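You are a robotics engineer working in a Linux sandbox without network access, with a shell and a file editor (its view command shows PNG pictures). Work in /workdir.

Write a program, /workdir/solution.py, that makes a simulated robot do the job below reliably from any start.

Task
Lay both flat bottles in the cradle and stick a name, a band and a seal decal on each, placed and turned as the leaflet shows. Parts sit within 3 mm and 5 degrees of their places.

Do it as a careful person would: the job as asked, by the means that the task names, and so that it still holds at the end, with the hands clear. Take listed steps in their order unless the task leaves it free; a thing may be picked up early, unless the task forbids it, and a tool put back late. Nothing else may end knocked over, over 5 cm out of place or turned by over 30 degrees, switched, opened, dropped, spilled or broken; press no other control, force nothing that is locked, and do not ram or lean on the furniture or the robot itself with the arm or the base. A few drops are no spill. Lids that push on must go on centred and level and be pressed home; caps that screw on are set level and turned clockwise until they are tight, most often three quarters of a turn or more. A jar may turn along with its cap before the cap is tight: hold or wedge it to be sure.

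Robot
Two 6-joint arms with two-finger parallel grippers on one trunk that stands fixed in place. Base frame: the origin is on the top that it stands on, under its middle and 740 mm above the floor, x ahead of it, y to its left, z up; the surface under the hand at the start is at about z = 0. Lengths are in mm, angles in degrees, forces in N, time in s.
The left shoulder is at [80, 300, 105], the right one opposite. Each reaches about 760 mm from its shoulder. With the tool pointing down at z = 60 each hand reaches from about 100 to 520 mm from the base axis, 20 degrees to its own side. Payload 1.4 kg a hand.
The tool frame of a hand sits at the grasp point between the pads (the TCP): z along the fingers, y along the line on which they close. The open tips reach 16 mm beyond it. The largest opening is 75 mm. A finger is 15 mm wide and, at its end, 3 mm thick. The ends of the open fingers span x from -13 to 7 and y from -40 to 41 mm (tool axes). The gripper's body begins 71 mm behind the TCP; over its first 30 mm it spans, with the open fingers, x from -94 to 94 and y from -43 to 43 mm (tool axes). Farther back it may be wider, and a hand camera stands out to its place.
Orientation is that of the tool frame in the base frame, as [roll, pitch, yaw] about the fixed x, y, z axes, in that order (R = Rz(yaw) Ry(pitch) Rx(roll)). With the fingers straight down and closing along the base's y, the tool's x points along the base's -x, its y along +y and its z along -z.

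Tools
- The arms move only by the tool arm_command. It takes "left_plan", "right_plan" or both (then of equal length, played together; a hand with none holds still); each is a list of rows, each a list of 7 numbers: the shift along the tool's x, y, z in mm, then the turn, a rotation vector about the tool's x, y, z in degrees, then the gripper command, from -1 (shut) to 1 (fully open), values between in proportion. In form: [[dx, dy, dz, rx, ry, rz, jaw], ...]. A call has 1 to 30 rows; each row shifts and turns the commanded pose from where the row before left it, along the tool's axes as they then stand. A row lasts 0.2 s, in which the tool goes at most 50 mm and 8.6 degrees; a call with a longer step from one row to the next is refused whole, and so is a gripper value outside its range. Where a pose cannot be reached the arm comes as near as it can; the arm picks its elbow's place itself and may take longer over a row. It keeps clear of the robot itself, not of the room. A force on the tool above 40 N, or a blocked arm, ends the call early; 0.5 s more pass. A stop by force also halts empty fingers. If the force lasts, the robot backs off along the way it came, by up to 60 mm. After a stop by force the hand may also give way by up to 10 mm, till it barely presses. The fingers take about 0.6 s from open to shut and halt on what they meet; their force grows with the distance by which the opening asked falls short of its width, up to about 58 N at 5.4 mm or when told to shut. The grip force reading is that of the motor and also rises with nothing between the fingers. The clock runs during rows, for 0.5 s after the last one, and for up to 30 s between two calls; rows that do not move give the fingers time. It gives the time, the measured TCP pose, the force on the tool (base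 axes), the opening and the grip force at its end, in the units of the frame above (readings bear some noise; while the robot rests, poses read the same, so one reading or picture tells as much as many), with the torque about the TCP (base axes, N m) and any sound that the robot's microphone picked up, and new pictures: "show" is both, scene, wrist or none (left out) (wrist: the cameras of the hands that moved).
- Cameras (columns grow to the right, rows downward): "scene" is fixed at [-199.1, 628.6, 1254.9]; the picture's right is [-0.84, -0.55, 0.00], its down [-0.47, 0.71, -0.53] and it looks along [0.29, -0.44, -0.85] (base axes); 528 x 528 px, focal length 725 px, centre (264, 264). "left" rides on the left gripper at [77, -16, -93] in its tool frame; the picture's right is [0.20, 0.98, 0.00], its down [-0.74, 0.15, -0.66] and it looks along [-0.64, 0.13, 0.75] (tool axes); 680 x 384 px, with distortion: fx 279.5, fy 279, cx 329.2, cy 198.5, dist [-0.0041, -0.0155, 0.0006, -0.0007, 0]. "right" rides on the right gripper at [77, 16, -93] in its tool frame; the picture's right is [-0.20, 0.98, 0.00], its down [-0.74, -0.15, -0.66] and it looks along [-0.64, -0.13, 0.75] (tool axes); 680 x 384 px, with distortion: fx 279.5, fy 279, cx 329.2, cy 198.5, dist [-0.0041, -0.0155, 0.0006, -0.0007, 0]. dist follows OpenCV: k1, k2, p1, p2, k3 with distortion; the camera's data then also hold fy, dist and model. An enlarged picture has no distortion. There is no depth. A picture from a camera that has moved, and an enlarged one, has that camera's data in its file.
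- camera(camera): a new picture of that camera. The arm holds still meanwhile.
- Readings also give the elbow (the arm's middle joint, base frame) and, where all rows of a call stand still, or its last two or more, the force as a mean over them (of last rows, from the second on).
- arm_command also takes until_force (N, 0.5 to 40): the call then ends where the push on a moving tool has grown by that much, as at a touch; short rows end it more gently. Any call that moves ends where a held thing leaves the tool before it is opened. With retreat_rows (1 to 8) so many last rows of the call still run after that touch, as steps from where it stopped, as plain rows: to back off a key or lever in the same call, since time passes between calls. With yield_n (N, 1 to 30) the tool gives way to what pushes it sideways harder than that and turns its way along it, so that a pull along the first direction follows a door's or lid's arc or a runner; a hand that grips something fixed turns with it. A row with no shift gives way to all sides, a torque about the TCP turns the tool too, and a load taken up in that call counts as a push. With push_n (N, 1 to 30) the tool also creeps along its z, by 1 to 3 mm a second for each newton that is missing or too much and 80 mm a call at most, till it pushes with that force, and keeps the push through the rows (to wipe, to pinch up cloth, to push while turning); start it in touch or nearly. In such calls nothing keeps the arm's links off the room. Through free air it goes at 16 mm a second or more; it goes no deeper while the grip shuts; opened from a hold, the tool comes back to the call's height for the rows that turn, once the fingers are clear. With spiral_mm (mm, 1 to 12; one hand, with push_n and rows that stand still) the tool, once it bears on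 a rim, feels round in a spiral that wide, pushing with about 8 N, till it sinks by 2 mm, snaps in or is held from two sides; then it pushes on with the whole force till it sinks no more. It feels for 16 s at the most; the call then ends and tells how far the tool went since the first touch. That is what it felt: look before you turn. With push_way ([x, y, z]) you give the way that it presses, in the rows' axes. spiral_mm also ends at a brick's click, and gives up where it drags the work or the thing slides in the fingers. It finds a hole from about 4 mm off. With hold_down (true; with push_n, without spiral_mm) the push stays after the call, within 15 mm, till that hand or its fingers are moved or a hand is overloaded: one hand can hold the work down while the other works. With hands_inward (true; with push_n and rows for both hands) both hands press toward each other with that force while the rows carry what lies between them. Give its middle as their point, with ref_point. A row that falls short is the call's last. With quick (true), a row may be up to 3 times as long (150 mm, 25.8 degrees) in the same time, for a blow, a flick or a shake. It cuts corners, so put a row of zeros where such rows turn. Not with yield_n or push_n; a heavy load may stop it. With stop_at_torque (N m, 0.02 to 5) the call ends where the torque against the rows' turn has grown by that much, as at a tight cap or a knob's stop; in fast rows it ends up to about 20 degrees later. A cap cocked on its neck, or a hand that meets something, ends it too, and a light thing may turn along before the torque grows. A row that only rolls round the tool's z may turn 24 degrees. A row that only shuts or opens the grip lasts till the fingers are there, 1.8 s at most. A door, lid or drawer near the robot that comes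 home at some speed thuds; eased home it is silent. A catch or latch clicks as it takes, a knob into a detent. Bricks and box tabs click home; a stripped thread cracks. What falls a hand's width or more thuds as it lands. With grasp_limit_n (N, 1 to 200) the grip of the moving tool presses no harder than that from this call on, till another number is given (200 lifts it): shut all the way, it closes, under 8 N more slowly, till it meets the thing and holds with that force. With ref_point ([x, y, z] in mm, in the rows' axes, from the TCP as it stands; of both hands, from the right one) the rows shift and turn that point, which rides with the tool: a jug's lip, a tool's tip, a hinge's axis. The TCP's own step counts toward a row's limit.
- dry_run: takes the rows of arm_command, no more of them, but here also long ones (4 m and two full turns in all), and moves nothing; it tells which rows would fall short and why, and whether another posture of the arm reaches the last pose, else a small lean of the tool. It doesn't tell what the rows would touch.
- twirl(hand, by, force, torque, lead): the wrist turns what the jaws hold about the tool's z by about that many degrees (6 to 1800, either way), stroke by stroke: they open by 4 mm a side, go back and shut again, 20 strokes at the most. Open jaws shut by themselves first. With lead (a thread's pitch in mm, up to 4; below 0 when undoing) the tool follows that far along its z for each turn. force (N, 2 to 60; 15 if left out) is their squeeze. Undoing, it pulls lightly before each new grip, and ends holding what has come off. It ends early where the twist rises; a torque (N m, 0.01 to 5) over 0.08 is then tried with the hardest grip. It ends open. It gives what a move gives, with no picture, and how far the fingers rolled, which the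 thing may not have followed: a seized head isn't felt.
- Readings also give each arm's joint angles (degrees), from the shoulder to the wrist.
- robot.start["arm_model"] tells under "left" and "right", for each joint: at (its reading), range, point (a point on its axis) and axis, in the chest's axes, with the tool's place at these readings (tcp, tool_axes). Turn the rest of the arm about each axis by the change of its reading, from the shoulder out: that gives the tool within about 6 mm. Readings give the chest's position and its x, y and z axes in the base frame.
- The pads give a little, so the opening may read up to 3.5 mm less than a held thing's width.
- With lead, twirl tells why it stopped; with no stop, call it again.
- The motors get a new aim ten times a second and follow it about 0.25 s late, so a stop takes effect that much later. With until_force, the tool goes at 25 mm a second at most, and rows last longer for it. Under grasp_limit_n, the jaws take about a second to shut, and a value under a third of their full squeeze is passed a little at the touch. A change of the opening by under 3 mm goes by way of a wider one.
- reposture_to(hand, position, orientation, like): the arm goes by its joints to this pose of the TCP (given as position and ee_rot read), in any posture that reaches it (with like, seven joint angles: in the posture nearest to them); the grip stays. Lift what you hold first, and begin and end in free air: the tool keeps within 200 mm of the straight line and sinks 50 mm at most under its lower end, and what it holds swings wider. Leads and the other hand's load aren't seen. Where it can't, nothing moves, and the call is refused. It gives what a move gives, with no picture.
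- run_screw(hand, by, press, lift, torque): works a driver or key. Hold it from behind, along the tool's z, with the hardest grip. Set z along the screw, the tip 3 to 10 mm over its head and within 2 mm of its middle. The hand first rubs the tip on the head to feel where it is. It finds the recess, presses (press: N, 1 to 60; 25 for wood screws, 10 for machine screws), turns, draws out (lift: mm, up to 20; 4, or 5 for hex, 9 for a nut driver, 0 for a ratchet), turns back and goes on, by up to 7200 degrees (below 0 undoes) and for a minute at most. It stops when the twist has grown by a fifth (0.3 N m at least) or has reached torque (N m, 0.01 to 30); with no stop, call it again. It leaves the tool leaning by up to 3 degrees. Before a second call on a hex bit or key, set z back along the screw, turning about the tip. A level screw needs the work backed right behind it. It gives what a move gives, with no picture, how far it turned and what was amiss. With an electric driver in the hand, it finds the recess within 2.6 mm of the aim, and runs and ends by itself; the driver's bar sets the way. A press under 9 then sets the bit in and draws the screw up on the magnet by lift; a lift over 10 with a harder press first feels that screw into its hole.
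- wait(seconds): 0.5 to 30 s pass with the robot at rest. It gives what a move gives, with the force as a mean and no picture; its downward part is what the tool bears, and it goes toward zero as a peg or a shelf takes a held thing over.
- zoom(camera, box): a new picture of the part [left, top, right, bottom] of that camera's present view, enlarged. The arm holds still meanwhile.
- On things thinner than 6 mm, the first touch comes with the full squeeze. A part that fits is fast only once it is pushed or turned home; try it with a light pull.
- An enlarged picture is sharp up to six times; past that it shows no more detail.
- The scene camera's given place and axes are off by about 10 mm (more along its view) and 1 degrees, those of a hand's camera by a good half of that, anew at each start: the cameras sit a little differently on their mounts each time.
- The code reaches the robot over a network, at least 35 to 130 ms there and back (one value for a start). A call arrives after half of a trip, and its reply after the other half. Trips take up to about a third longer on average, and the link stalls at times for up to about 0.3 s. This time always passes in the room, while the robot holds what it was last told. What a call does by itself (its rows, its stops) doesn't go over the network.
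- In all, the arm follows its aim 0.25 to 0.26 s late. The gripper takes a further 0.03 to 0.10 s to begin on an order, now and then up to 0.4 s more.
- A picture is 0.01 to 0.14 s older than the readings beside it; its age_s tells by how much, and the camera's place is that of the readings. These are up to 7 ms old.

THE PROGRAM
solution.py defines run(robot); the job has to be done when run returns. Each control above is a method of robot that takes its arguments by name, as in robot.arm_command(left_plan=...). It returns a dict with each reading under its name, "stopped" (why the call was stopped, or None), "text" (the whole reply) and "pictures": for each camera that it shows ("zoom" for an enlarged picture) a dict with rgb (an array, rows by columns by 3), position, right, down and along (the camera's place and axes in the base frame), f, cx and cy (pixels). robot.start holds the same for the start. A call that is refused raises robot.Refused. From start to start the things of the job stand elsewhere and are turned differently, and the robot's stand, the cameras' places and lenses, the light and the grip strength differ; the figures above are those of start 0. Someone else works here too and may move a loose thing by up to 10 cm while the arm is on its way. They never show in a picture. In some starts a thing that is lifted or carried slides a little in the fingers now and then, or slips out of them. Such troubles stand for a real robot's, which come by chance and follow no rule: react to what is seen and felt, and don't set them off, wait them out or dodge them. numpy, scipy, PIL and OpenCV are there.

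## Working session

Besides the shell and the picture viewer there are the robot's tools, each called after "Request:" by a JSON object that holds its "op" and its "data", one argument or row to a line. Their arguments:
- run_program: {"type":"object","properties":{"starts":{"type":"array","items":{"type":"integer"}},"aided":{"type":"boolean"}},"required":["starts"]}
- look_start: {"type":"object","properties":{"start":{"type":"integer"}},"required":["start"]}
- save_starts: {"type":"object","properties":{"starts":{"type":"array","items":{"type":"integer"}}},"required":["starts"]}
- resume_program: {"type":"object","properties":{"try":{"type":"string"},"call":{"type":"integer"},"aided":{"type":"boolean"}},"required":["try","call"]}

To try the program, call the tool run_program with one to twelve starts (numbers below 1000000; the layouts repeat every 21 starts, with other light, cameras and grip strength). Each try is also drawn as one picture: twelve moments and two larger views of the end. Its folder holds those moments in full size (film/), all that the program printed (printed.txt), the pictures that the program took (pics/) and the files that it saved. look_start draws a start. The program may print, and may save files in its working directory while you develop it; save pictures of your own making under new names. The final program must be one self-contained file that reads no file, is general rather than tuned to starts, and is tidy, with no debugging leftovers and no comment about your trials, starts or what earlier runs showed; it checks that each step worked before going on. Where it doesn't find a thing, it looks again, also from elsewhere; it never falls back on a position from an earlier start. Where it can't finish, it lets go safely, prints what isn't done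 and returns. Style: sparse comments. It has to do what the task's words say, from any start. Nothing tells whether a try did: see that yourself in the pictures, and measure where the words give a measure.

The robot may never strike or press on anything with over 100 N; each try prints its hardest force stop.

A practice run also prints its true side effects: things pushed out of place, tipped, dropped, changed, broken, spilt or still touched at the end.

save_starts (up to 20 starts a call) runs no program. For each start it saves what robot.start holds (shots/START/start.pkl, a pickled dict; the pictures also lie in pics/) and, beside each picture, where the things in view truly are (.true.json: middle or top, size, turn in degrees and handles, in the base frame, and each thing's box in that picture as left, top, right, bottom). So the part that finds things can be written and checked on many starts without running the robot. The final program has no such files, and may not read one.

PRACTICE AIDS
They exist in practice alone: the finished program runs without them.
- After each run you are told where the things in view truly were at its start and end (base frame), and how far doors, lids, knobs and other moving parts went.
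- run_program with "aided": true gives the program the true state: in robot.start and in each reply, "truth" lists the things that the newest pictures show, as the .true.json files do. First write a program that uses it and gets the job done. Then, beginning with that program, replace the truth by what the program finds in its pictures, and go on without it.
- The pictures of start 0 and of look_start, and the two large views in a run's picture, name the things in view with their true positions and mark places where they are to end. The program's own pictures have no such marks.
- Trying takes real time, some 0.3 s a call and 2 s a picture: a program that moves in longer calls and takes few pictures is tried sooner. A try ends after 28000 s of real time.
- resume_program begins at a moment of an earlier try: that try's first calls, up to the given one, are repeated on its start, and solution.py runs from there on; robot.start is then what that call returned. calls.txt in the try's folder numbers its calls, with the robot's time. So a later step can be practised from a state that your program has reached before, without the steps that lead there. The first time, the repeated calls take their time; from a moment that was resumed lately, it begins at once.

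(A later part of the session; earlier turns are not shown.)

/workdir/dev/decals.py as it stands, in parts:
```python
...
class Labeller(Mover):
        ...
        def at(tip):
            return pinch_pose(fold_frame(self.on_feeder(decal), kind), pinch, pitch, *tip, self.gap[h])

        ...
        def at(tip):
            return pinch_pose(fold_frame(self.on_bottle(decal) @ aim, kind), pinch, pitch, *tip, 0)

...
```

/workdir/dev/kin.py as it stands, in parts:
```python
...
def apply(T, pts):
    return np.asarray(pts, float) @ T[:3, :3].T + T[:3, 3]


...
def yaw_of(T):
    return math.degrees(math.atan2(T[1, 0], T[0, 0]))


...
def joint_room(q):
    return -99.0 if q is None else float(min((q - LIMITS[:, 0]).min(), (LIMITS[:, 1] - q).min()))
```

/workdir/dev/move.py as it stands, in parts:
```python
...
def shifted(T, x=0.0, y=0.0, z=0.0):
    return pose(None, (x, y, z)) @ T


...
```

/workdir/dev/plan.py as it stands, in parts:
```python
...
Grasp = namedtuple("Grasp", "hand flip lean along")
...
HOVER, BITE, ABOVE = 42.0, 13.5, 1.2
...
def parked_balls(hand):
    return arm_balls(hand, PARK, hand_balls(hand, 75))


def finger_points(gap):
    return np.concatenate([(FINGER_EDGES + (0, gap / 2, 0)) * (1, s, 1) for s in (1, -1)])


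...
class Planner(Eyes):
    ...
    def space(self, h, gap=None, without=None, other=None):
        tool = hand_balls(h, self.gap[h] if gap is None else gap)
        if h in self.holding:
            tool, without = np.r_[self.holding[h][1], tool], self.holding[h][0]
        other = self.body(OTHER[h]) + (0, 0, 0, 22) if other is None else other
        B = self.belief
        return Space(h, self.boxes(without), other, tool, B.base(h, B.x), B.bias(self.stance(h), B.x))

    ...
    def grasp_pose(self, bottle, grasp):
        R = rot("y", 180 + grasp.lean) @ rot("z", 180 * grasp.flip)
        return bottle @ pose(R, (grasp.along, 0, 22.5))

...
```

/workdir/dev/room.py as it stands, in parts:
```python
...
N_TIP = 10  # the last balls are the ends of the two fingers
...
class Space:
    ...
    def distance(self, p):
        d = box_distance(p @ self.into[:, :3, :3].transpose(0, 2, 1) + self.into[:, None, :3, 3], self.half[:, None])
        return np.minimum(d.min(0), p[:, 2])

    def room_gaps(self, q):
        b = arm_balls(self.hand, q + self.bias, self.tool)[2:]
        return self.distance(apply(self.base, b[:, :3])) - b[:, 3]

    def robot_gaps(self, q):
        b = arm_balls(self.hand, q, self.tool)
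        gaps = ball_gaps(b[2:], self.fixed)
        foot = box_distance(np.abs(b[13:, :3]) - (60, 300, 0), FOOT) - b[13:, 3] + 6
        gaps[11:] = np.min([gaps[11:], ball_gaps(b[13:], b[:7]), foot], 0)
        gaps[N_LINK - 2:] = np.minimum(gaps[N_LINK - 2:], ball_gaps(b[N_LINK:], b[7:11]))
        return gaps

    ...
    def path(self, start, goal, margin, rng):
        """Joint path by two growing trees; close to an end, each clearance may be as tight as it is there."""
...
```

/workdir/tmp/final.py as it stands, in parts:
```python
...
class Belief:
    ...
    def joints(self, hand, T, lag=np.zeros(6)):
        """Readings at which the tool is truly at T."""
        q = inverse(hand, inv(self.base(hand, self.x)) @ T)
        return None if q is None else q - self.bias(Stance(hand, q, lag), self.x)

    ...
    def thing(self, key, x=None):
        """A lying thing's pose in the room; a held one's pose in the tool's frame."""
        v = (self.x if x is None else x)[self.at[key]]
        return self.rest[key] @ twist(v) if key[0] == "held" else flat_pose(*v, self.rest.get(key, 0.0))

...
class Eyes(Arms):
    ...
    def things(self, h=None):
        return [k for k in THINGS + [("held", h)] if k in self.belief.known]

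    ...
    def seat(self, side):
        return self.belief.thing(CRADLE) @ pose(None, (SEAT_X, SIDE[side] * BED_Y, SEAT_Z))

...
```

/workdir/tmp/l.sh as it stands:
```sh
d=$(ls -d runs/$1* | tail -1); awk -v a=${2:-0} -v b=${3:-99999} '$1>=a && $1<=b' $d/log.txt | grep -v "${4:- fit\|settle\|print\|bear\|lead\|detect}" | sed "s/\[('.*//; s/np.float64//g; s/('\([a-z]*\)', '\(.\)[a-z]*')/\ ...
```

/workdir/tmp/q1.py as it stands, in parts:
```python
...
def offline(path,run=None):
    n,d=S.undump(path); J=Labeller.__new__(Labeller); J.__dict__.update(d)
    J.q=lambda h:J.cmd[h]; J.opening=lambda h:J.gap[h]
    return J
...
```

```bash
cd /workdir; cat dev/plan.py; cat tmp/q1.py
```

```text
# ---------------------------------------------------------------- choosing grips

Pinch = namedtuple("Pinch", "hand flip skew pick lay")
Grasp = namedtuple("Grasp", "hand flip lean along")
PARK, REST = np.array([-50, -15, 85, 70, 90, 0.0]), np.array([-40, 10, 70, 75, 90, 0.0])
HOVER, BITE, ABOVE = 42.0, 13.5, 1.2
IDEAL_PITCH = (48, 41)  # of the fingers, for laying a decal and for picking it
FINGER_EDGES = np.array([(x, y, z) for z in range(16, -36, -6) for y in (0, 2 + (16 - z) * 0.17)
                         for x in (6, -7 - (16 - z) * 0.6 - max(-6 - z, 0) * 0.3)])


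def patch(T, a, b, z=30.0):
    return apply(T, [(i * a, j * b, z) for i in np.linspace(-1, 1, 5) for j in np.linspace(-1, 1, 5)])


def parked_balls(hand):
    return arm_balls(hand, PARK, hand_balls(hand, 75))


def finger_points(gap):
    return np.concatenate([(FINGER_EDGES + (0, gap / 2, 0)) * (1, s, 1) for s in (1, -1)])


def pinch_pose(frame, pinch, pitch, x, z, gap):
    """Tool pose with the lower finger's tip at (x, z) of a frame whose x runs along the decal, away from the hand."""
    R = rot("y", pitch) @ np.array([[0, 0, 1], [1, 0, 0], [0, 1, 0]]) @ rot("y", pinch.skew) @ rot("z", 180 * pinch.flip)
    return frame @ pose(R, (x, 0, z) + rot("y", pitch)[:, 2] * gap / 2 - R @ TIP)


def all_pinches(decal):
    """Each way to pinch a decal, its pitches still open, and what it costs in itself."""
    return [(0.35 * abs(skew) + 3 * (h != decal[1]), Pinch(h, flip, skew, 0, 0))
            for h, flip, skew in itertools.product(SIDE, (0, 1), range(-45, 46, 15))]


def fold_frame(T, kind):
    """From a decal's middle to the line along which its pinched flap folds up."""
    return T @ pose(None, (DECALS[kind].flap - DECALS[kind].length / 2, 0, 0))


def ray(pitch):
    return np.array([-math.cos(math.radians(pitch)), math.sin(math.radians(pitch))])


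def pinch_depth(kind, pitch, skew):
    """Opening for the scoop, and how far the flap's end reaches past the middle of the fingertips."""
    flap, (back, up), corner = DECALS[kind].flap, ray(pitch), 6 * abs(math.sin(math.radians(skew)))
    wanted = np.clip(((2 - BITE) * back - 2) / up - corner, 7, min(9, 0.62 * flap))
    depth = min(wanted, flap - 3.5 - corner, (-2 * flap * math.sin(math.radians(pitch - 10)) * back - 2) / up - corner)
    return ((depth + corner) * up + 2) / -back, depth


def scoop_path(kind, pitch, skew):
    """Openings, and places of the lower fingertip from behind the flap's end until the flap is ready to be pinched.

    The jaws shut in bites, each from the last place, since one long stroke would shove the decal along. They meet
    a little above the fold, so that they lift it instead of driving it into the liner."""
    flap, (least, depth) = DECALS[kind].flap, pinch_depth(kind, pitch, skew)
    bites, cos = math.ceil(least / BITE), -ray(pitch)[0]
    gaps = np.linspace(min(bites * BITE, least + 3.5 / cos), 0, bites + 1)
    raised = max(pitch - math.degrees(math.asin(min((gaps[-2] / 2 - ABOVE) / flap, 1))), 8)
    way = [flap * ray(raised * t) - depth * ray(pitch) for t in np.linspace(0, 1, 4)]
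    way[0] -= (2.5, 0.6 * (gaps[0] - least) * cos)
    return gaps, [way[0] - (4, 0), *way]


def mended_scoop(kind, pitch, gap, tip, shove, height):
    """How deep the flap's end truly lies on the lower finger, and that fingertip's right place for the last bite.

    The scoop may have shoved the decal along, or buckled it; a buckled one is drawn straight."""
    flap, thirds = DECALS[kind].flap, 1 + (height > 3.5)
    off = tip - raised_fold(kind, height) - (shove, 0)
    depth = math.sqrt(max((off @ ray(pitch)) ** 2 - off @ off + flap ** 2, 0)) - off @ ray(pitch)
    raised = max(pitch - math.degrees(math.asin((gap / 2 - ABOVE) / flap / thirds)), 8)
    end = (shove, 0) + flap * ray(raised) if thirds == 1 else (shove + flap, 0) + (2 * flap + 1.5) * ray(raised)
    return depth, end - depth * ray(pitch)


def peel_path(kind, pitch, tip):
    """Places of the fingertips as they roll a pinched decal off the liner and lift it clear."""
    rest = DECALS[kind].length - DECALS[kind].flap
    arc = [tip + ((1, 0) + ray(pitch * t)) * (0.4 * rest, rest) for t in (0.25, 0.5, 0.75, 1)]
    return arc + [arc[-1] + (0, 15)]


def fold_path(kind, pitch, stand, drag=6.0):
    """Places of the fingertips from where the held decal lies flat up to where only its far end touches.

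    From the third on, the decal is too steep for its glue to take, and its far end lies up to `drag` farther on."""
    third, way = DECALS[kind].flap, [stand * ray(pitch)]
    for far, share in zip((0, *np.linspace(18, pitch, 4)), (0, 0, 0.25, 0.6, 1)):
        way.append((2 * third + share * drag, 0) + third * (ray(far) + ray((pitch + 2 * far) / 3)) + way[0])
    return way


def dab_pose(place, R, spot, z=0.0):
    """The shut fingertips' lowest part stands over a spot of a decal."""
    tips = np.r_[FINGER[:4], FINGER[:4] * (1, -1, 1)] @ R.T
    lowest = tips[tips[:, 2] < tips[:, 2].min() + 1].mean(0)
    return pose(R, apply(place, (*spot, z)) - lowest)


def pin_spot(kind):
    return 0.9 * DECALS[kind].flap, 0


def standoff(T):
    return shifted(T @ pose(None, (0, 0, -40)), z=12)


def skim_height(pitch, skew):
    """Height of the lower fingertip's inner edge as the finger just clears a surface."""
    back, up = ray(pitch)
    return 0.3 - 2 * back + 6 * abs(math.sin(math.radians(skew))) * up


class Planner(Eyes):
    """Knows the room and chooses how to hold things."""

    def boxes(self, without=None):
        thing, here, out = self.belief.thing, np.eye(4), []
        out.append(box(here, (480, -700, 0), (700, 700, 72)))
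        if self.leaflet is None:
            out.append(box(pose(rot("y", 27), (345, 0, 0)), (0, -420, -20), (100, 420, 300)))
        else:
            out.append(box(self.leaflet @ pose(rot("y", 27)), (0, -214, -20), (100, 214, 300)))
        if any(key not in self.belief.known and key != without for key in THINGS):
            out.append(box(here, (60, -600, 0), (480, 600, 78)))
        for key in self.things():
            if key == CRADLE:
                out.append(box(thing(key), (-96, -112, 0), (92, 112, BED_Z)))
                out.append(box(thing(key), (138, -60, 0), (162, 60, 56)))
                out += [box(thing(key), (x0, -112, 0), (x1, 112, 44)) for x0, x1 in ((-93, -62), (30, 80))]
            elif key == without:
                continue
            elif key[0] == "feeder":
                out.append(box(thing(key), (FEEDER_EDGE, -66, 0), (41, 66, LINER_Z)))
                out += [box(self.on_feeder(decal), (-DECALS[decal[0]].length / 2, -11, -1), (0, 11, 0.5))
                        for decal, (side, _) in self.slots.items() if side == key[1] and decal != without]
            else:
                out.append(box(thing(key), (-87, -29, 0), (87, 29, BOTTLE_TOP)))
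        return out

    def space(self, h, gap=None, without=None, other=None):
        tool = hand_balls(h, self.gap[h] if gap is None else gap)
        if h in self.holding:
            tool, without = np.r_[self.holding[h][1], tool], self.holding[h][0]
        other = self.body(OTHER[h]) + (0, 0, 0, 22) if other is None else other
        B = self.belief
        return Space(h, self.boxes(without), other, tool, B.base(h, B.x), B.bias(self.stance(h), B.x))

    def on_feeder(self, decal):
        side, T = self.slots[decal]
        return self.belief.thing(("feeder", side)) @ T

    def on_bottle(self, decal):
        d = DECALS[decal[0]]
        return self.belief.thing(("bottle", decal[1])) @ flat_pose(d.along, 0, d.turn, BOTTLE_TOP + 0.15)

    def strain(self, h, steps, without=None, other=None):
        """How awkward the worst of some (pose, gap) is for the arm: 0 if easy, None if out of the question."""
        other, worst, spaces = parked_balls(OTHER[h]) if other is None else other, 0.0, {}
        qs = [self.belief.joints(h, T) for T, _ in steps]
        if min(map(joint_room, qs)) < 1.8:
            return None
        for q, (T, gap) in zip(qs, steps):
            if gap not in spaces:
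                spaces[gap] = self.space(h, gap, without, other)
            room, robot = spaces[gap].room_gaps(q)[:-N_TIP].min(), spaces[gap].robot_gaps(q).min()
            fingers = spaces[gap].distance(apply(T, finger_points(gap))).min()
            if room < 6 or robot < 5 or fingers < 0.4:
                return None
            cramped = max(28 - robot, 0) + 10 * max(11 - robot, 0)
            worst = max(worst, max(20 - room, 0) + cramped + 2 * max(8 - joint_room(q), 0))
        return worst

    def pitch_cost(self, decal, pinch, place, picking, pitch, limit=np.inf):
        """How awkward it is to take a decal from a place, or to lay it there, at a pitch; infinite beyond the limit."""
        kind, flap, (gap, depth) = decal[0], DECALS[decal[0]].flap, pinch_depth(decal[0], pitch, pinch.skew)
        price, stand = 0.02 * (pitch - IDEAL_PITCH[picking]) ** 2, flap - pinch_depth(kind, 50, pinch.skew)[1]
        flat = stand * ray(pitch)
        if picking:
            way = scoop_path(kind, pitch, pinch.skew)[1]
            tips = [(tip, gap) for tip in (way[0] + 22 * ray(pitch), way[0], way[1], way[-1])]
            tips += [(flat, 0), (peel_path(kind, pitch, flat)[-1], 0)]
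            price += 4 * max(6 - depth - 3 * abs(math.sin(math.radians(pinch.skew))), 0) ** 2
            price += 15 * (pitch == DECALS[kind].steepest)
        else:
            skim = (-flap - 4, skim_height(pitch, pinch.skew))
            tips = [(flat, 0), (fold_path(kind, pitch, stand)[-1] + (0, 20), 0), (skim, 12)]
        if price >= limit or picking and depth <= 1:
            return np.inf
        steps = [(pinch_pose(fold_frame(place, kind), pinch, pitch, *tip, gap), gap) for tip, gap in tips]
        strain = self.strain(pinch.hand, steps, decal)
        return np.inf if strain is None else price + strain

    def best_pitch(self, decal, pinch, place, picking, limit=np.inf, shunned=()):
        best, steepest = (limit, None), DECALS[decal[0]].steepest if picking else 90
        for pitch in sorted(range(30, steepest + 1, 5), key=lambda p: abs(p - IDEAL_PITCH[picking])):
            cost = self.pitch_cost(decal, pinch, place, picking, pitch, best[0]) + 20 * max(shunned.count(pitch) - 1, 0)
            if cost < best[0]:
                best = cost, pitch
        return best

    def supposing(self, key, T, question, *arguments):
        """The answer to a question if a thing stood at T."""
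        i = self.belief.at[key]
        kept, self.belief.x[i] = self.belief.x[i], (*T[:2, 3], yaw_of(T))
        answer = question(*arguments)
        self.belief.x[i] = kept
        return answer

    def ways_to_lay(self, decal):
        """Pinches that would do at the bottle with the decal's feeder out of the way, and the least they cost."""
        options, feeder = [], ("feeder", self.slots[decal][0])
        for extra, pinch in all_pinches(decal):
            cost, pitch = self.supposing(feeder, flat_pose(-999, 0, 0), self.best_pitch, decal, pinch,
                                         self.on_bottle(decal), False)
            if pitch is not None:
                options.append((cost + extra, extra, pinch))
        return sorted(options)

    def choose_pinch(self, decal, lays, limit=np.inf):
        best = (limit, None)
        for least, extra, pinch in lays:
            cost, pick = self.best_pitch(decal, pinch, self.on_feeder(decal), True, best[0] - least)
            if pick is not None:
                more, lay = self.best_pitch(decal, pinch, self.on_bottle(decal), False, best[0] - cost - extra)
                if lay is not None:
                    best = cost + more + extra, pinch._replace(pick=pick, lay=lay)
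        return best

    def ways_to_carry(self, decal, goal, failed):
        """All pinches that take a decal from its feeder to a place, each with its cost, the best first."""
        options = []
        for extra, pinch in all_pinches(decal):
            tried = [other.pick for other in failed if other[:3] == pinch[:3]]
            cost, pick = self.best_pitch(decal, pinch, self.on_feeder(decal), True, shunned=tried)
            cost += extra + 25 * len(tried)
            for lay in range(35, 91, 5) if pick else ():
                options.append((cost + self.pitch_cost(decal, pinch, goal, False, lay), pinch._replace(pick=pick, lay=lay)))
        return sorted(option for option in options if option[0] < np.inf)

    def grasp_pose(self, bottle, grasp):
        R = rot("y", 180 + grasp.lean) @ rot("z", 180 * grasp.flip)
        return bottle @ pose(R, (grasp.along, 0, 22.5))

    def grasp_strain(self, key, bottle, grasp):
        T = self.grasp_pose(bottle, grasp)
        return self.strain(grasp.hand, [(T, 75), (shifted(T, z=HOVER), 75)], key)

    def choose_grasp(self, key, goal, failed):
        options = []
        for h, flip, lean, along in itertools.product(SIDE, (0, 1), range(-36, 37, 9), (-10, -30, 8, -45, 16)):
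            grasp = Grasp(h, flip, lean, along)
            cost = 0.25 * abs(lean) + 0.5 * abs(along + 10) + 4 * flip + 3 * (h != key[1])
            cost += sum(max(0, 12 - abs(g.lean - lean) / 3 - abs(g.along - along) / 3) for g in failed if g[:2] == grasp[:2])
            for place in (self.belief.thing(key), goal):
                strain = self.grasp_strain(key, place, grasp)
                if strain is None:
                    break
                cost += strain
            else:
                options.append((cost, grasp))
        if not options:
            raise Trouble("no grasp fits")
        note("grasp", min(options))
        return min(options)[1]

    def viewpoint(self, h, points, dist, steep=50, away=(), busy=()):
        """Joints from which the hand's camera has the points in sight, if possible not from the places `away`.

        The other arm is parked or else `busy`, filling these sets of balls in turn; the picture is due at the first."""
        mount, lens, middle, options = self.belief.mount(h), self.lens[h], points.mean(0), []
        mask, now, rng = finger_mask(lens, mount, self.gap[h], 4), self.q(h), self.rng
        for _ in range(6000 if busy else 3000):
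            tilt, far = rng.uniform(0, steep), rng.uniform(0.85, 1.5 if busy else 1.3)
            D = rot("z", rng.uniform(0, 360)) @ rot("y", 180 - tilt)
            R = D @ rot("z", rng.uniform(0, 360)) @ rot("x", rng.uniform(-25, 8)) @ rot("y", rng.uniform(-22, 22))
            C = pose(R, middle - D[:, 2] * far * dist)
            q = inverse(h, C @ inv(mount))
            if joint_room(q) > 4:
                uv = lens.pixel(apply(inv(C), points))
                seen = lens.inside(uv, 12) & (sample(mask, uv) < 0.5)
                if busy:
                    seen &= ~behind_balls(points - C[:3, 3], busy[0] - (*C[:3, 3], 0))
                crowd = sum(max(0.0, 1 - np.linalg.norm(C[:3, 3] - p) / (0.6 * dist)) for p in away)
                folded = max(abs(q[4] - 90) - 50, 0) + max(q[2] - 140, 0) + max(-q[1] - 30, 0)
                effort = 0.7 * tilt + 0.1 * np.abs(q - now).max() + 40 * abs(far - 1) + 80 * crowd + folded
                options.append(((400 if busy else 150) * (1 - seen.mean()) + effort, C))
        space = self.space(h, other=np.concatenate(busy or [parked_balls(OTHER[h])]) + (0, 0, 0, 25))
        for cost, C in sorted(options, key=lambda o: o[0]):
            q = self.belief.joints(h, C @ inv(mount))
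            if joint_room(q) > 3 and space.clearances(q).min() > 24:
                return cost, h, q
        return np.inf, h, None

    def lookout(self, decal, h, poses, away):
        """Joints from which the free hand sees the bottle and the decal's far part while hand h lays it."""
        d, tool = DECALS[decal[0]], hand_balls(h, 6)
        busy = [arm_balls(h, self.belief.joints(h, T), tool) for T in poses]
        part = patch(self.on_bottle(decal) @ pose(None, (d.flap / 2 + 4, 0, 0)), d.flap - 4, 11, 0)
        return self.viewpoint(OTHER[h], np.r_[part, part, self.extent(("bottle", decal[1]))], 200, 55, away, busy)

    def extent(self, key):
        size = {"cradle": (85, 100, BED_Z), "feeder": (55, 66, LINER_Z), "bottle": (92, 34, BOTTLE_TOP)}[key[0]]
        return patch(self.belief.thing(key), *size)
import sys; sys.path.insert(0,'/workdir')
import solution as S; S.OFFLINE=1
from solution import *
def offline(path,run=None):
    n,d=S.undump(path); J=Labeller.__new__(Labeller); J.__dict__.update(d)
    J.q=lambda h:J.cmd[h]; J.opening=lambda h:J.gap[h]
    return J
if __name__=='__main__':
    J=offline('runs/087_start42/sealright.pkl'); key=('feeder','right'); home=J.homes[key]; start=J.belief.thing(key)
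    print(home[:2,3],yaw_of(home),start[:2,3],yaw_of(start))
    print('start',J.choose_hold(key,[start],50),'home',J.choose_hold(key,[home],50))
    pl=stages(start,home); print([round(J.floor_gap(key,T),1) for T in pl])
    print(J.choose_hold(key,[start,between(start,home,.5),home],50))
    for k in J.things(): print(k,J.belief.x[J.belief.at[k]])
```

```bash
cd /workdir; cat > tmp/q31.py <<'E'
import sys; sys.path.insert(0,'/workdir/tmp')
from q1 import *
J=offline('runs/144_start155/bottles.pkl')
for k in J.things(): print(k,J.belief.x[J.belief.at[k]].round(1))
print(J.leaflet[:3,3], yaw_of(J.leaflet))
key=('bottle','right')
for h, flip, lean, along in itertools.product(['right'], (0, 1), range(-45, 46, 9), (-60,-45,-10,16)):
    g=Grasp(h,flip,lean,along)
    out=[]
    for place in (J.belief.thing(key),J.seat('right')):
        T=J.grasp_pose(place,g)
        for TT in (T,shifted(T,z=HOVER)):
            q=J.belief.joints(h,TT); sp=J.space(h,75,key,parked_balls('left'))
            out.append((round(joint_room(q)),round(sp.room_gaps(q)[:-N_TIP].min()),round(sp.robot_gaps(q).min()),round(sp.distance(apply(TT,finger_points(75))).min())))
    print(g,out)
E
python tmp/q31.py; ls runs/144_start155 runs/144_start155/film; grep TROUBLE runs/144_start155/log.txt | head; cat runs/144_start155/printed.txt | tail
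```

```text
('cradle',) [166.5  39.9   0.1]
('feeder', 'left') [277.6 192.7  10.6]
('feeder', 'right') [ 157.9 -208.3    1. ]
('bottle', 'left') [169.  108.1   0.2]
('bottle', 'right') [ 392.2 -333.3   21.6]
[351. -51.   0.] -3.0000000000000004
Grasp(hand='right', flip=0, lean=-45, along=-60) [(29, 15, 106, 7), (36, 57, 96, 49), (19, 25, -35, 2), (17, 61, -21, 33)]
Grasp(hand='right', flip=0, lean=-45, along=-45) [(31, 15, 115, 7), (37, 57, 106, 44), (24, 25, -37, 9), (20, 61, -15, 41)]
Grasp(hand='right', flip=0, lean=-45, along=-10) [(35, 15, 139, 7), (42, 35, 131, 27), (34, 25, -16, 9), (27, 52, 8, 43)]
Grasp(hand='right', flip=0, lean=-45, along=16) [(40, 2, 159, 7), (46, 13, 151, 13), (41, 3, 7, -2), (33, 40, 24, 31)]
Grasp(hand='right', flip=0, lean=-36, along=-60) [(36, 35, 102, 6), (43, 61, 97, 48), (26, 29, -26, 3), (19, 60, -21, 32)]
Grasp(hand='right', flip=0, lean=-36, along=-45) [(38, 35, 112, 6), (45, 54, 107, 45), (30, 29, -22, 8), (21, 60, -11, 39)]
Grasp(hand='right', flip=0, lean=-36, along=-10) [(44, 9, 137, 6), (50, 23, 133, 24), (37, 33, -5, 8), (27, 59, 19, 43)]
Grasp(hand='right', flip=0, lean=-36, along=16) [(48, -4, 157, 6), (55, -1, 153, 9), (40, 18, 16, -4), (31, 58, 41, 31)]
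Grasp(hand='right', flip=0, lean=-27, along=-60) [(44, 38, 103, 6), (46, 53, 103, 48), (30, 32, -19, 2), (20, 60, -10, 30)]
Grasp(hand='right', flip=0, lean=-27, along=-45) [(46, 24, 113, 6), (47, 39, 113, 45), (31, 32, -12, 8), (22, 59, 2, 37)]
Grasp(hand='right', flip=0, lean=-27, along=-10) [(52, 0, 139, 6), (48, 8, 139, 18), (35, 44, 12, 8), (25, 58, 30, 42)]
Grasp(hand='right', flip=0, lean=-27, along=16) [(57, -10, 160, 6), (48, -10, 160, 6), (37, 36, 31, -3), (28, 57, 53, 31)]
Grasp(hand='right', flip=0, lean=-18, along=-60) [(48, 24, 108, 5), (38, 38, 113, 47), (30, 34, -12, 1), (20, 58, 1, 30)]
Grasp(hand='right', flip=0, lean=-18, along=-45) [(48, 12, 119, 5), (38, 24, 122, 40), (31, 35, 1, 7), (21, 58, 14, 35)]
Grasp(hand='right', flip=0, lean=-18, along=-10) [(47, -5, 146, 5), (38, -5, 142, 13), (33, 44, 31, 7), (23, 56, 46, 42)]
Grasp(hand='right', flip=0, lean=-18, along=16) [(47, -16, 164, 3), (37, -16, 156, 3), (34, 38, 50, -2), (24, 55, 69, 32)]
Grasp(hand='right', flip=0, lean=-9, along=-60) [(39, 12, 118, 6), (30, 24, 115, 45), (29, 35, 4, 0), (19, 57, 19, 30)]
Grasp(hand='right', flip=0, lean=-9, along=-45) [(39, 4, 127, 6), (30, 10, 124, 32), (29, 38, 16, 8), (19, 56, 31, 34)]
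Grasp(hand='right', flip=0, lean=-9, along=-10) [(37, -10, 147, 6), (28, -10, 142, 11), (30, 39, 48, 8), (20, 55, 62, 42)]
Grasp(hand='right', flip=0, lean=-9, along=16) [(36, -21, 153, 0), (27, -21, 142, 0), (30, 37, 71, -1), (21, 53, 87, 32)]
Grasp(hand='right', flip=0, lean=0, along=-60) [(31, 6, 120, 6), (22, 11, 116, 38), (27, 36, 23, -1), (17, 56, 36, 30)]
Grasp(hand='right', flip=0, lean=0, along=-45) [(30, 0, 128, 6), (21, 0, 122, 26), (27, 41, 36, 8), (17, 55, 50, 34)]
Grasp(hand='right', flip=0, lean=0, along=-10) [(27, -15, 142, 6), (18, -15, 130, 8), (26, 34, 67, 8), (17, 52, 82, 43)]
Grasp(hand='right', flip=0, lean=0, along=16) [(25, -26, 138, -2), (16, -26, 126, -2), (26, 34, 91, 0), (16, 50, 105, 31)]
Grasp(hand='right', flip=0, lean=9, along=-60) [(22, 2, 119, 6), (13, 2, 108, 33), (24, 37, 42, -3), (15, 53, 56, 31)]
Grasp(hand='right', flip=0, lean=9, along=-45) [(21, -4, 123, 6), (12, -4, 111, 22), (24, 41, 56, 8), (14, 52, 70, 34)]
Grasp(hand='right', flip=0, lean=9, along=-10) [(17, -18, 126, 6), (8, -18, 102, 7), (22, 29, 87, 8), (13, 50, 103, 44)]
Grasp(hand='right', flip=0, lean=9, along=16) [(13, -29, 117, -4), (4, -29, 89, -4), (21, 29, 111, -2), (11, 48, 125, 30)]
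Grasp(hand='right', flip=0, lean=18, along=-60) [(13, -1, 109, 5), (5, -1, 91, 29), (21, 30, 56, -5), (12, 51, 66, 30)]
Grasp(hand='right', flip=0, lean=18, along=-45) [(11, -7, 111, 5), (3, -7, 85, 20), (20, 30, 70, 7), (11, 50, 80, 34)]
Grasp(hand='right', flip=0, lean=18, along=-10) [(6, -21, 94, 5), (-2, -21, 67, 5), (17, 23, 104, 7), (8, 47, 114, 45)]
Grasp(hand='right', flip=0, lean=18, along=16) [(1, -24, 78, -6), (-7, -32, 50, -6), (15, 23, 125, -1), (6, 44, 113, 31)]
Grasp(hand='right', flip=0, lean=27, along=-60) [(4, -2, 87, 5), (-4, -2, 62, 26), (17, 16, 56, -7), (8, 48, 66, 29)]
Grasp(hand='right', flip=0, lean=27, along=-45) [(2, -9, 79, 5), (-6, -9, 55, 19), (16, 16, 70, 7), (7, 47, 80, 35)]
Grasp(hand='right', flip=0, lean=27, along=-10) [(-5, -26, 58, 4), (-13, -23, 33, 4), (12, 17, 104, 7), (3, 43, 106, 45)]
Grasp(hand='right', flip=0, lean=27, along=16) [(-11, -35, 37, -6), (-21, -30, 10, -6), (9, 16, 113, -2), (0, 40, 101, 31)]
Grasp(hand='right', flip=0, lean=36, along=-60) [(-5, -19, 57, 5), (-12, -7, 35, 25), (13, 1, 57, -5), (4, 43, 67, 29)]
Grasp(hand='right', flip=0, lean=36, along=-45) [(-8, -19, 48, 5), (-15, -14, 27, 19), (11, 1, 71, 6), (2, 43, 81, 34)]
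Grasp(hand='right', flip=0, lean=36, along=-10) [(-16, -30, 23, 4), (-25, -29, -3, 4), (6, 5, 105, 1), (-2, 39, 94, 42)]
runs/144_start155:
args.txt
bandleft.pkl
bottles.pkl
calls.txt
feeders.pkl
film
film.png
letgo_220.pkl
letgo_312.pkl
letgo_393.pkl
log.txt
nameleft.pkl
ov
pics
printed.txt
sealleft.pkl
solution.py

runs/144_start155/film:
00_0s.png
01_33s.png
02_74s.png
03_104s.png
04_152s.png
05_194s.png
06_279s.png
07_356s.png
08_498s.png
09_618s.png
10_803s.png
11_854s.png
98 TROUBLE the bottle isn't where it was
98 TROUBLE the bottle isn't where it was
101 TROUBLE no grasp fits
103 TROUBLE no grasp fits
105 TROUBLE no grasp fits
107 TROUBLE no grasp fits
109 TROUBLE no grasp fits
111 TROUBLE no grasp fits
162 TROUBLE slack pinch 0.5
166 TROUBLE ('name', 'left') the decal stayed on the feeder
105 TROUBLE no grasp fits
107 TROUBLE no grasp fits
109 TROUBLE no grasp fits
111 TROUBLE no grasp fits
Trouble with the right bottle: it won't lie in the cradle
162 TROUBLE slack pinch 0.5
166 TROUBLE ('name', 'left') the decal stayed on the feeder
281 TROUBLE slack pinch 0.8
Not done: the right bottle isn't seated in the cradle; the right name isn't in its place; the right band isn't in its place; the right seal isn't in its place.
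calls 505Traceback (most recent call last):
  File "/workdir/tmp/q31.py", line 14, in <module>
    out.append((round(joint_room(q)),round(sp.room_gaps(q)[:-N_TIP].min()),round(sp.robot_gaps(q).min()),round(sp.distance(apply(TT,finger_points(75))).min())))
                                           ~~~~~~~~~~~~^^^
  File "/workdir/solution.py", line 183, in room_gaps
    b = arm_balls(self.hand, q + self.bias, self.tool)[2:]
                             ~~^~~~~~~~~~~
TypeError: unsupported operand type(s) for +: 'NoneType' and 'float'
```

```bash
cd /workdir; grep -n "def floor_gap" -A22 dev/feeders.py; grep -n "def stages" -B12 -A12 dev/feeders.py; sh tmp/l.sh 144_start175 575 655 ' fit\|settle\|print\|bear\|detect\|try\|lead\|stops so far' | cut -c1-220
```

```text
51:    def floor_gap(self, key, T):
52-        """How far a feeder at T keeps from all else on the table."""
53-        thing = self.belief.thing
54-        plots = [(thing(CRADLE), (-96, -112), (92, 112)), (thing(CRADLE), (135, -73), (165, 73))]
55-        plots += [(thing(CRADLE), (x - 13, -136), (x + 13, 136)) for x in (-60, 60)]
56-        plots += [(flat_pose(60, 300 * s, 0), (-40, -102), (40, 102)) for s in (1, -1)]
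57-        plots.append((flat_pose(345, 0, 0), (0, -420), (300, 420)) if self.leaflet is None
58-                     else (self.leaflet, (-10, -218), (300, 218)))
59-        sizes = {"feeder": ((-62, -66), (41, 66)), "bottle": ((-87, -29), (87, 29))}
60-        plots += [(thing(other), *sizes[other[0]]) for other in self.things() if other not in (key, CRADLE)]
61-        gaps = [ball_gaps(np.c_[apply(T, FEEDER_BRIM), FEEDER_BRIM[:, 2]], POSTS).min()]
62-        for frame, low, high in plots:
63-            p = apply(inv(frame) @ T, FEEDER_FOOT)[:, :2]
64-            gaps.append(np.linalg.norm(np.maximum(np.maximum(low - p, p - high), 0), axis=1).min())
65-        return min(gaps)
66-
67-    def free_way(self, key, places):
68-        need = np.clip(self.floor_gap(key, places[0]) - 3, 0.5, 6)
69-        return all(self.floor_gap(key, T) > need for T in places[:0:-1])
70-
71-    def choose_hold(self, key, places, limit, holds=HOLDS):
72-        """The least awkward hold in which a hand can take a feeder through the places, and its cost."""
73-        best = (limit, None)
18-    """The fingers reach round one end of a feeder's body, under the plate that juts out over it."""
19-    depth, tilt = 34 - 0.3 * hold.tilt, math.radians(hold.tilt)
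20-    height = min(40, 65 - (depth + 1) * math.tan(tilt) - 7 / math.cos(tilt))
21-    R = rot("z", -90 * hold.end) @ rot("y", 90 + hold.tilt) @ rot("z", 180)
22-    return feeder @ pose(R, (7, hold.end * (65 - depth + out), height) - R @ (TIP + (0, 0, back)))
23-
24-
25-def astray(T, home):
26-    """How far a thing is from its home, as a share of what still counts as in its place."""
27-    return max(np.divide(apart(T, home), (50, 30)))
28-
29-
30:def stages(start, goal):
31-    n = int(max(np.divide(apart(start, goal), (15, 8)))) + 1
32-    return [between(start, goal, k / n) for k in range(n + 1)]
33-
34-
35-def pushed(start, spot, mm):
36-    """Places through which a feeder goes as a fingertip pushes square on its wall at a spot."""
37-    places, way = [start], spot[:3, 0]
38-    turn = np.cross(spot[:3, 3] - (7, 0, 0), way)[2] / (63 + 23 * abs(way[1])) ** 2
39-    for _ in range(int(mm / 8)):
40-        places.append(places[-1] @ flat_pose(*8 * way[:2], math.degrees(8 * turn)))
41-    return places
42-
578 CHECKPOINT bandright 578 t 1028.2
580 seat error left [-0.44 0.38 0. -0.2 ]
583 measure r seal-l 0.99 [0. 0. 0.06] 1.0 true None []
583 pin 0 []
583 pin 0 []
583 pin 0 []
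583 pin 0 []
583 pin 0 []
583 pin 0 []
583 pin 0 []
585 pin 97 15
585 pin 0 []
585 pin 0 []
585 pin 0 []
585 pin 0 []
585 pin 0 []
585 pin 0 []
585 pin 0 []
585 pin 0 []
585 pin 3 29
585 stopover 3.0 (6.05, Pinch(hand='left', flip=1, skew=-15, pick=35, lay=50)) 27.92103265132329 Pinch(hand='right', flip=1, skew=45, pick=50, lay=50)
585 pin 83 19
585 pin 0 []
585 pin 0 []
585 pin 0 []
585 pin 0 []
585 pin 0 []
585 pin 0 []
585 pin 0 []
585 pin 3 32
585 stopover 44.0 (3.894497572776487, Pinch(hand='left', flip=1, skew=0, pick=30, lay=50)) 27.92103265132329 Pinch(hand='right', flip=1, skew=45, pick=50, lay=5
585 seal-l 46.03829578640261 Pinch(hand='right', flip=1, skew=45, pick=50, lay=50) [-37.5 44. ]
606 measure r seal-l 0.49 [ 4.69 -0.32 5.03] 1.1 true None []
606 mend 0.49 6.7 1.1 -3.7 [2. 6.1]
608 TROUBLE seal-l the decal was shoved along
614 measure r seal-l 0.98 [ 5.21 -2.67 -1.08] 1.0 true None []
614 pin 0 []
614 pin 0 []
614 pin 0 []
614 pin 0 []
614 pin 0 []
614 pin 0 []
614 pin 0 []
614 pin 0 []
616 pin 97 15
616 pin 0 []
616 pin 0 []
616 pin 0 []
616 pin 0 []
616 pin 0 []
616 pin 0 []
616 pin 0 []
616 pin 0 []
616 pin 0 []
616 pin 0 []
616 pin 0 []
616 pin 0 []
616 pin 0 []
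616 pin 0 []
616 pin 0 []
616 pin 2 28
616 stopover 3.0 (6.05, Pinch(hand='left', flip=1, skew=-15, pick=35, lay=50)) 25.930268717784944 Pinch(hand='right', flip=0, skew=30, pick=45, lay=55)
616 pin 84 19
616 pin 0 []
616 pin 0 []
616 pin 0 []
616 pin 0 []
616 pin 0 []
616 pin 0 []
616 pin 0 []
616 pin 0 []
616 pin 0 []
616 pin 0 []
616 pin 0 []
616 pin 0 []
616 pin 0 []
616 pin 0 []
616 pin 0 []
616 pin 0 []
616 pin 0 []
616 pin 0 []
616 pin 0 []
616 pin 0 []
616 pin 0 []
616 pin 0 []
616 pin 0 []
616 pin 0 []
616 pin 0 []
616 pin 0 []
616 pin 0 []
616 pin 0 []
616 pin 0 []
616 pin 0 []
616 stopover 44.0 (3.7461055326917574, Pinch(hand='left', flip=1, skew=0, pick=30, lay=50)) inf None
616 seal-l 43.24703021496613 Pinch(hand='right', flip=0, skew=30, pick=45, lay=55) [-37.5 3. ]
630 measure r seal-l 0.3 [-1.13 -0.71 0.33] 1.1 true None []
630 mend 0.3 0.9 1.1 6.3 [0.4 0.6]
631 WEAK right 0.6 2.3 6
632 WEAK right 0.6 2.4 200
632 TROUBLE slack pinch 0.6
634 stand [-2.03 5.3 ] 5.187066051414855
637 TROUBLE seal-l the decal doesn't come off
640 loose 123 287 1.6 134 3.1
643 measure r seal-l 0.14 [0. 0. 0.] 0.0 true None []
646 measure r seal-l 0.26 [-17.24 -19.15 6.78] 1.0 true None []
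649 measure r seal-l 0.33 [ 25.02 -25.45 5.97] 1.0 true None []
649 TROUBLE seal-l the decal is no longer on its feeder
652 measure r seal-l 0.07 [0. 0. 0.] 0.0 true None []
655 measure r seal-l 0.07 [0. 0. 0.] 0.0 true None []
```

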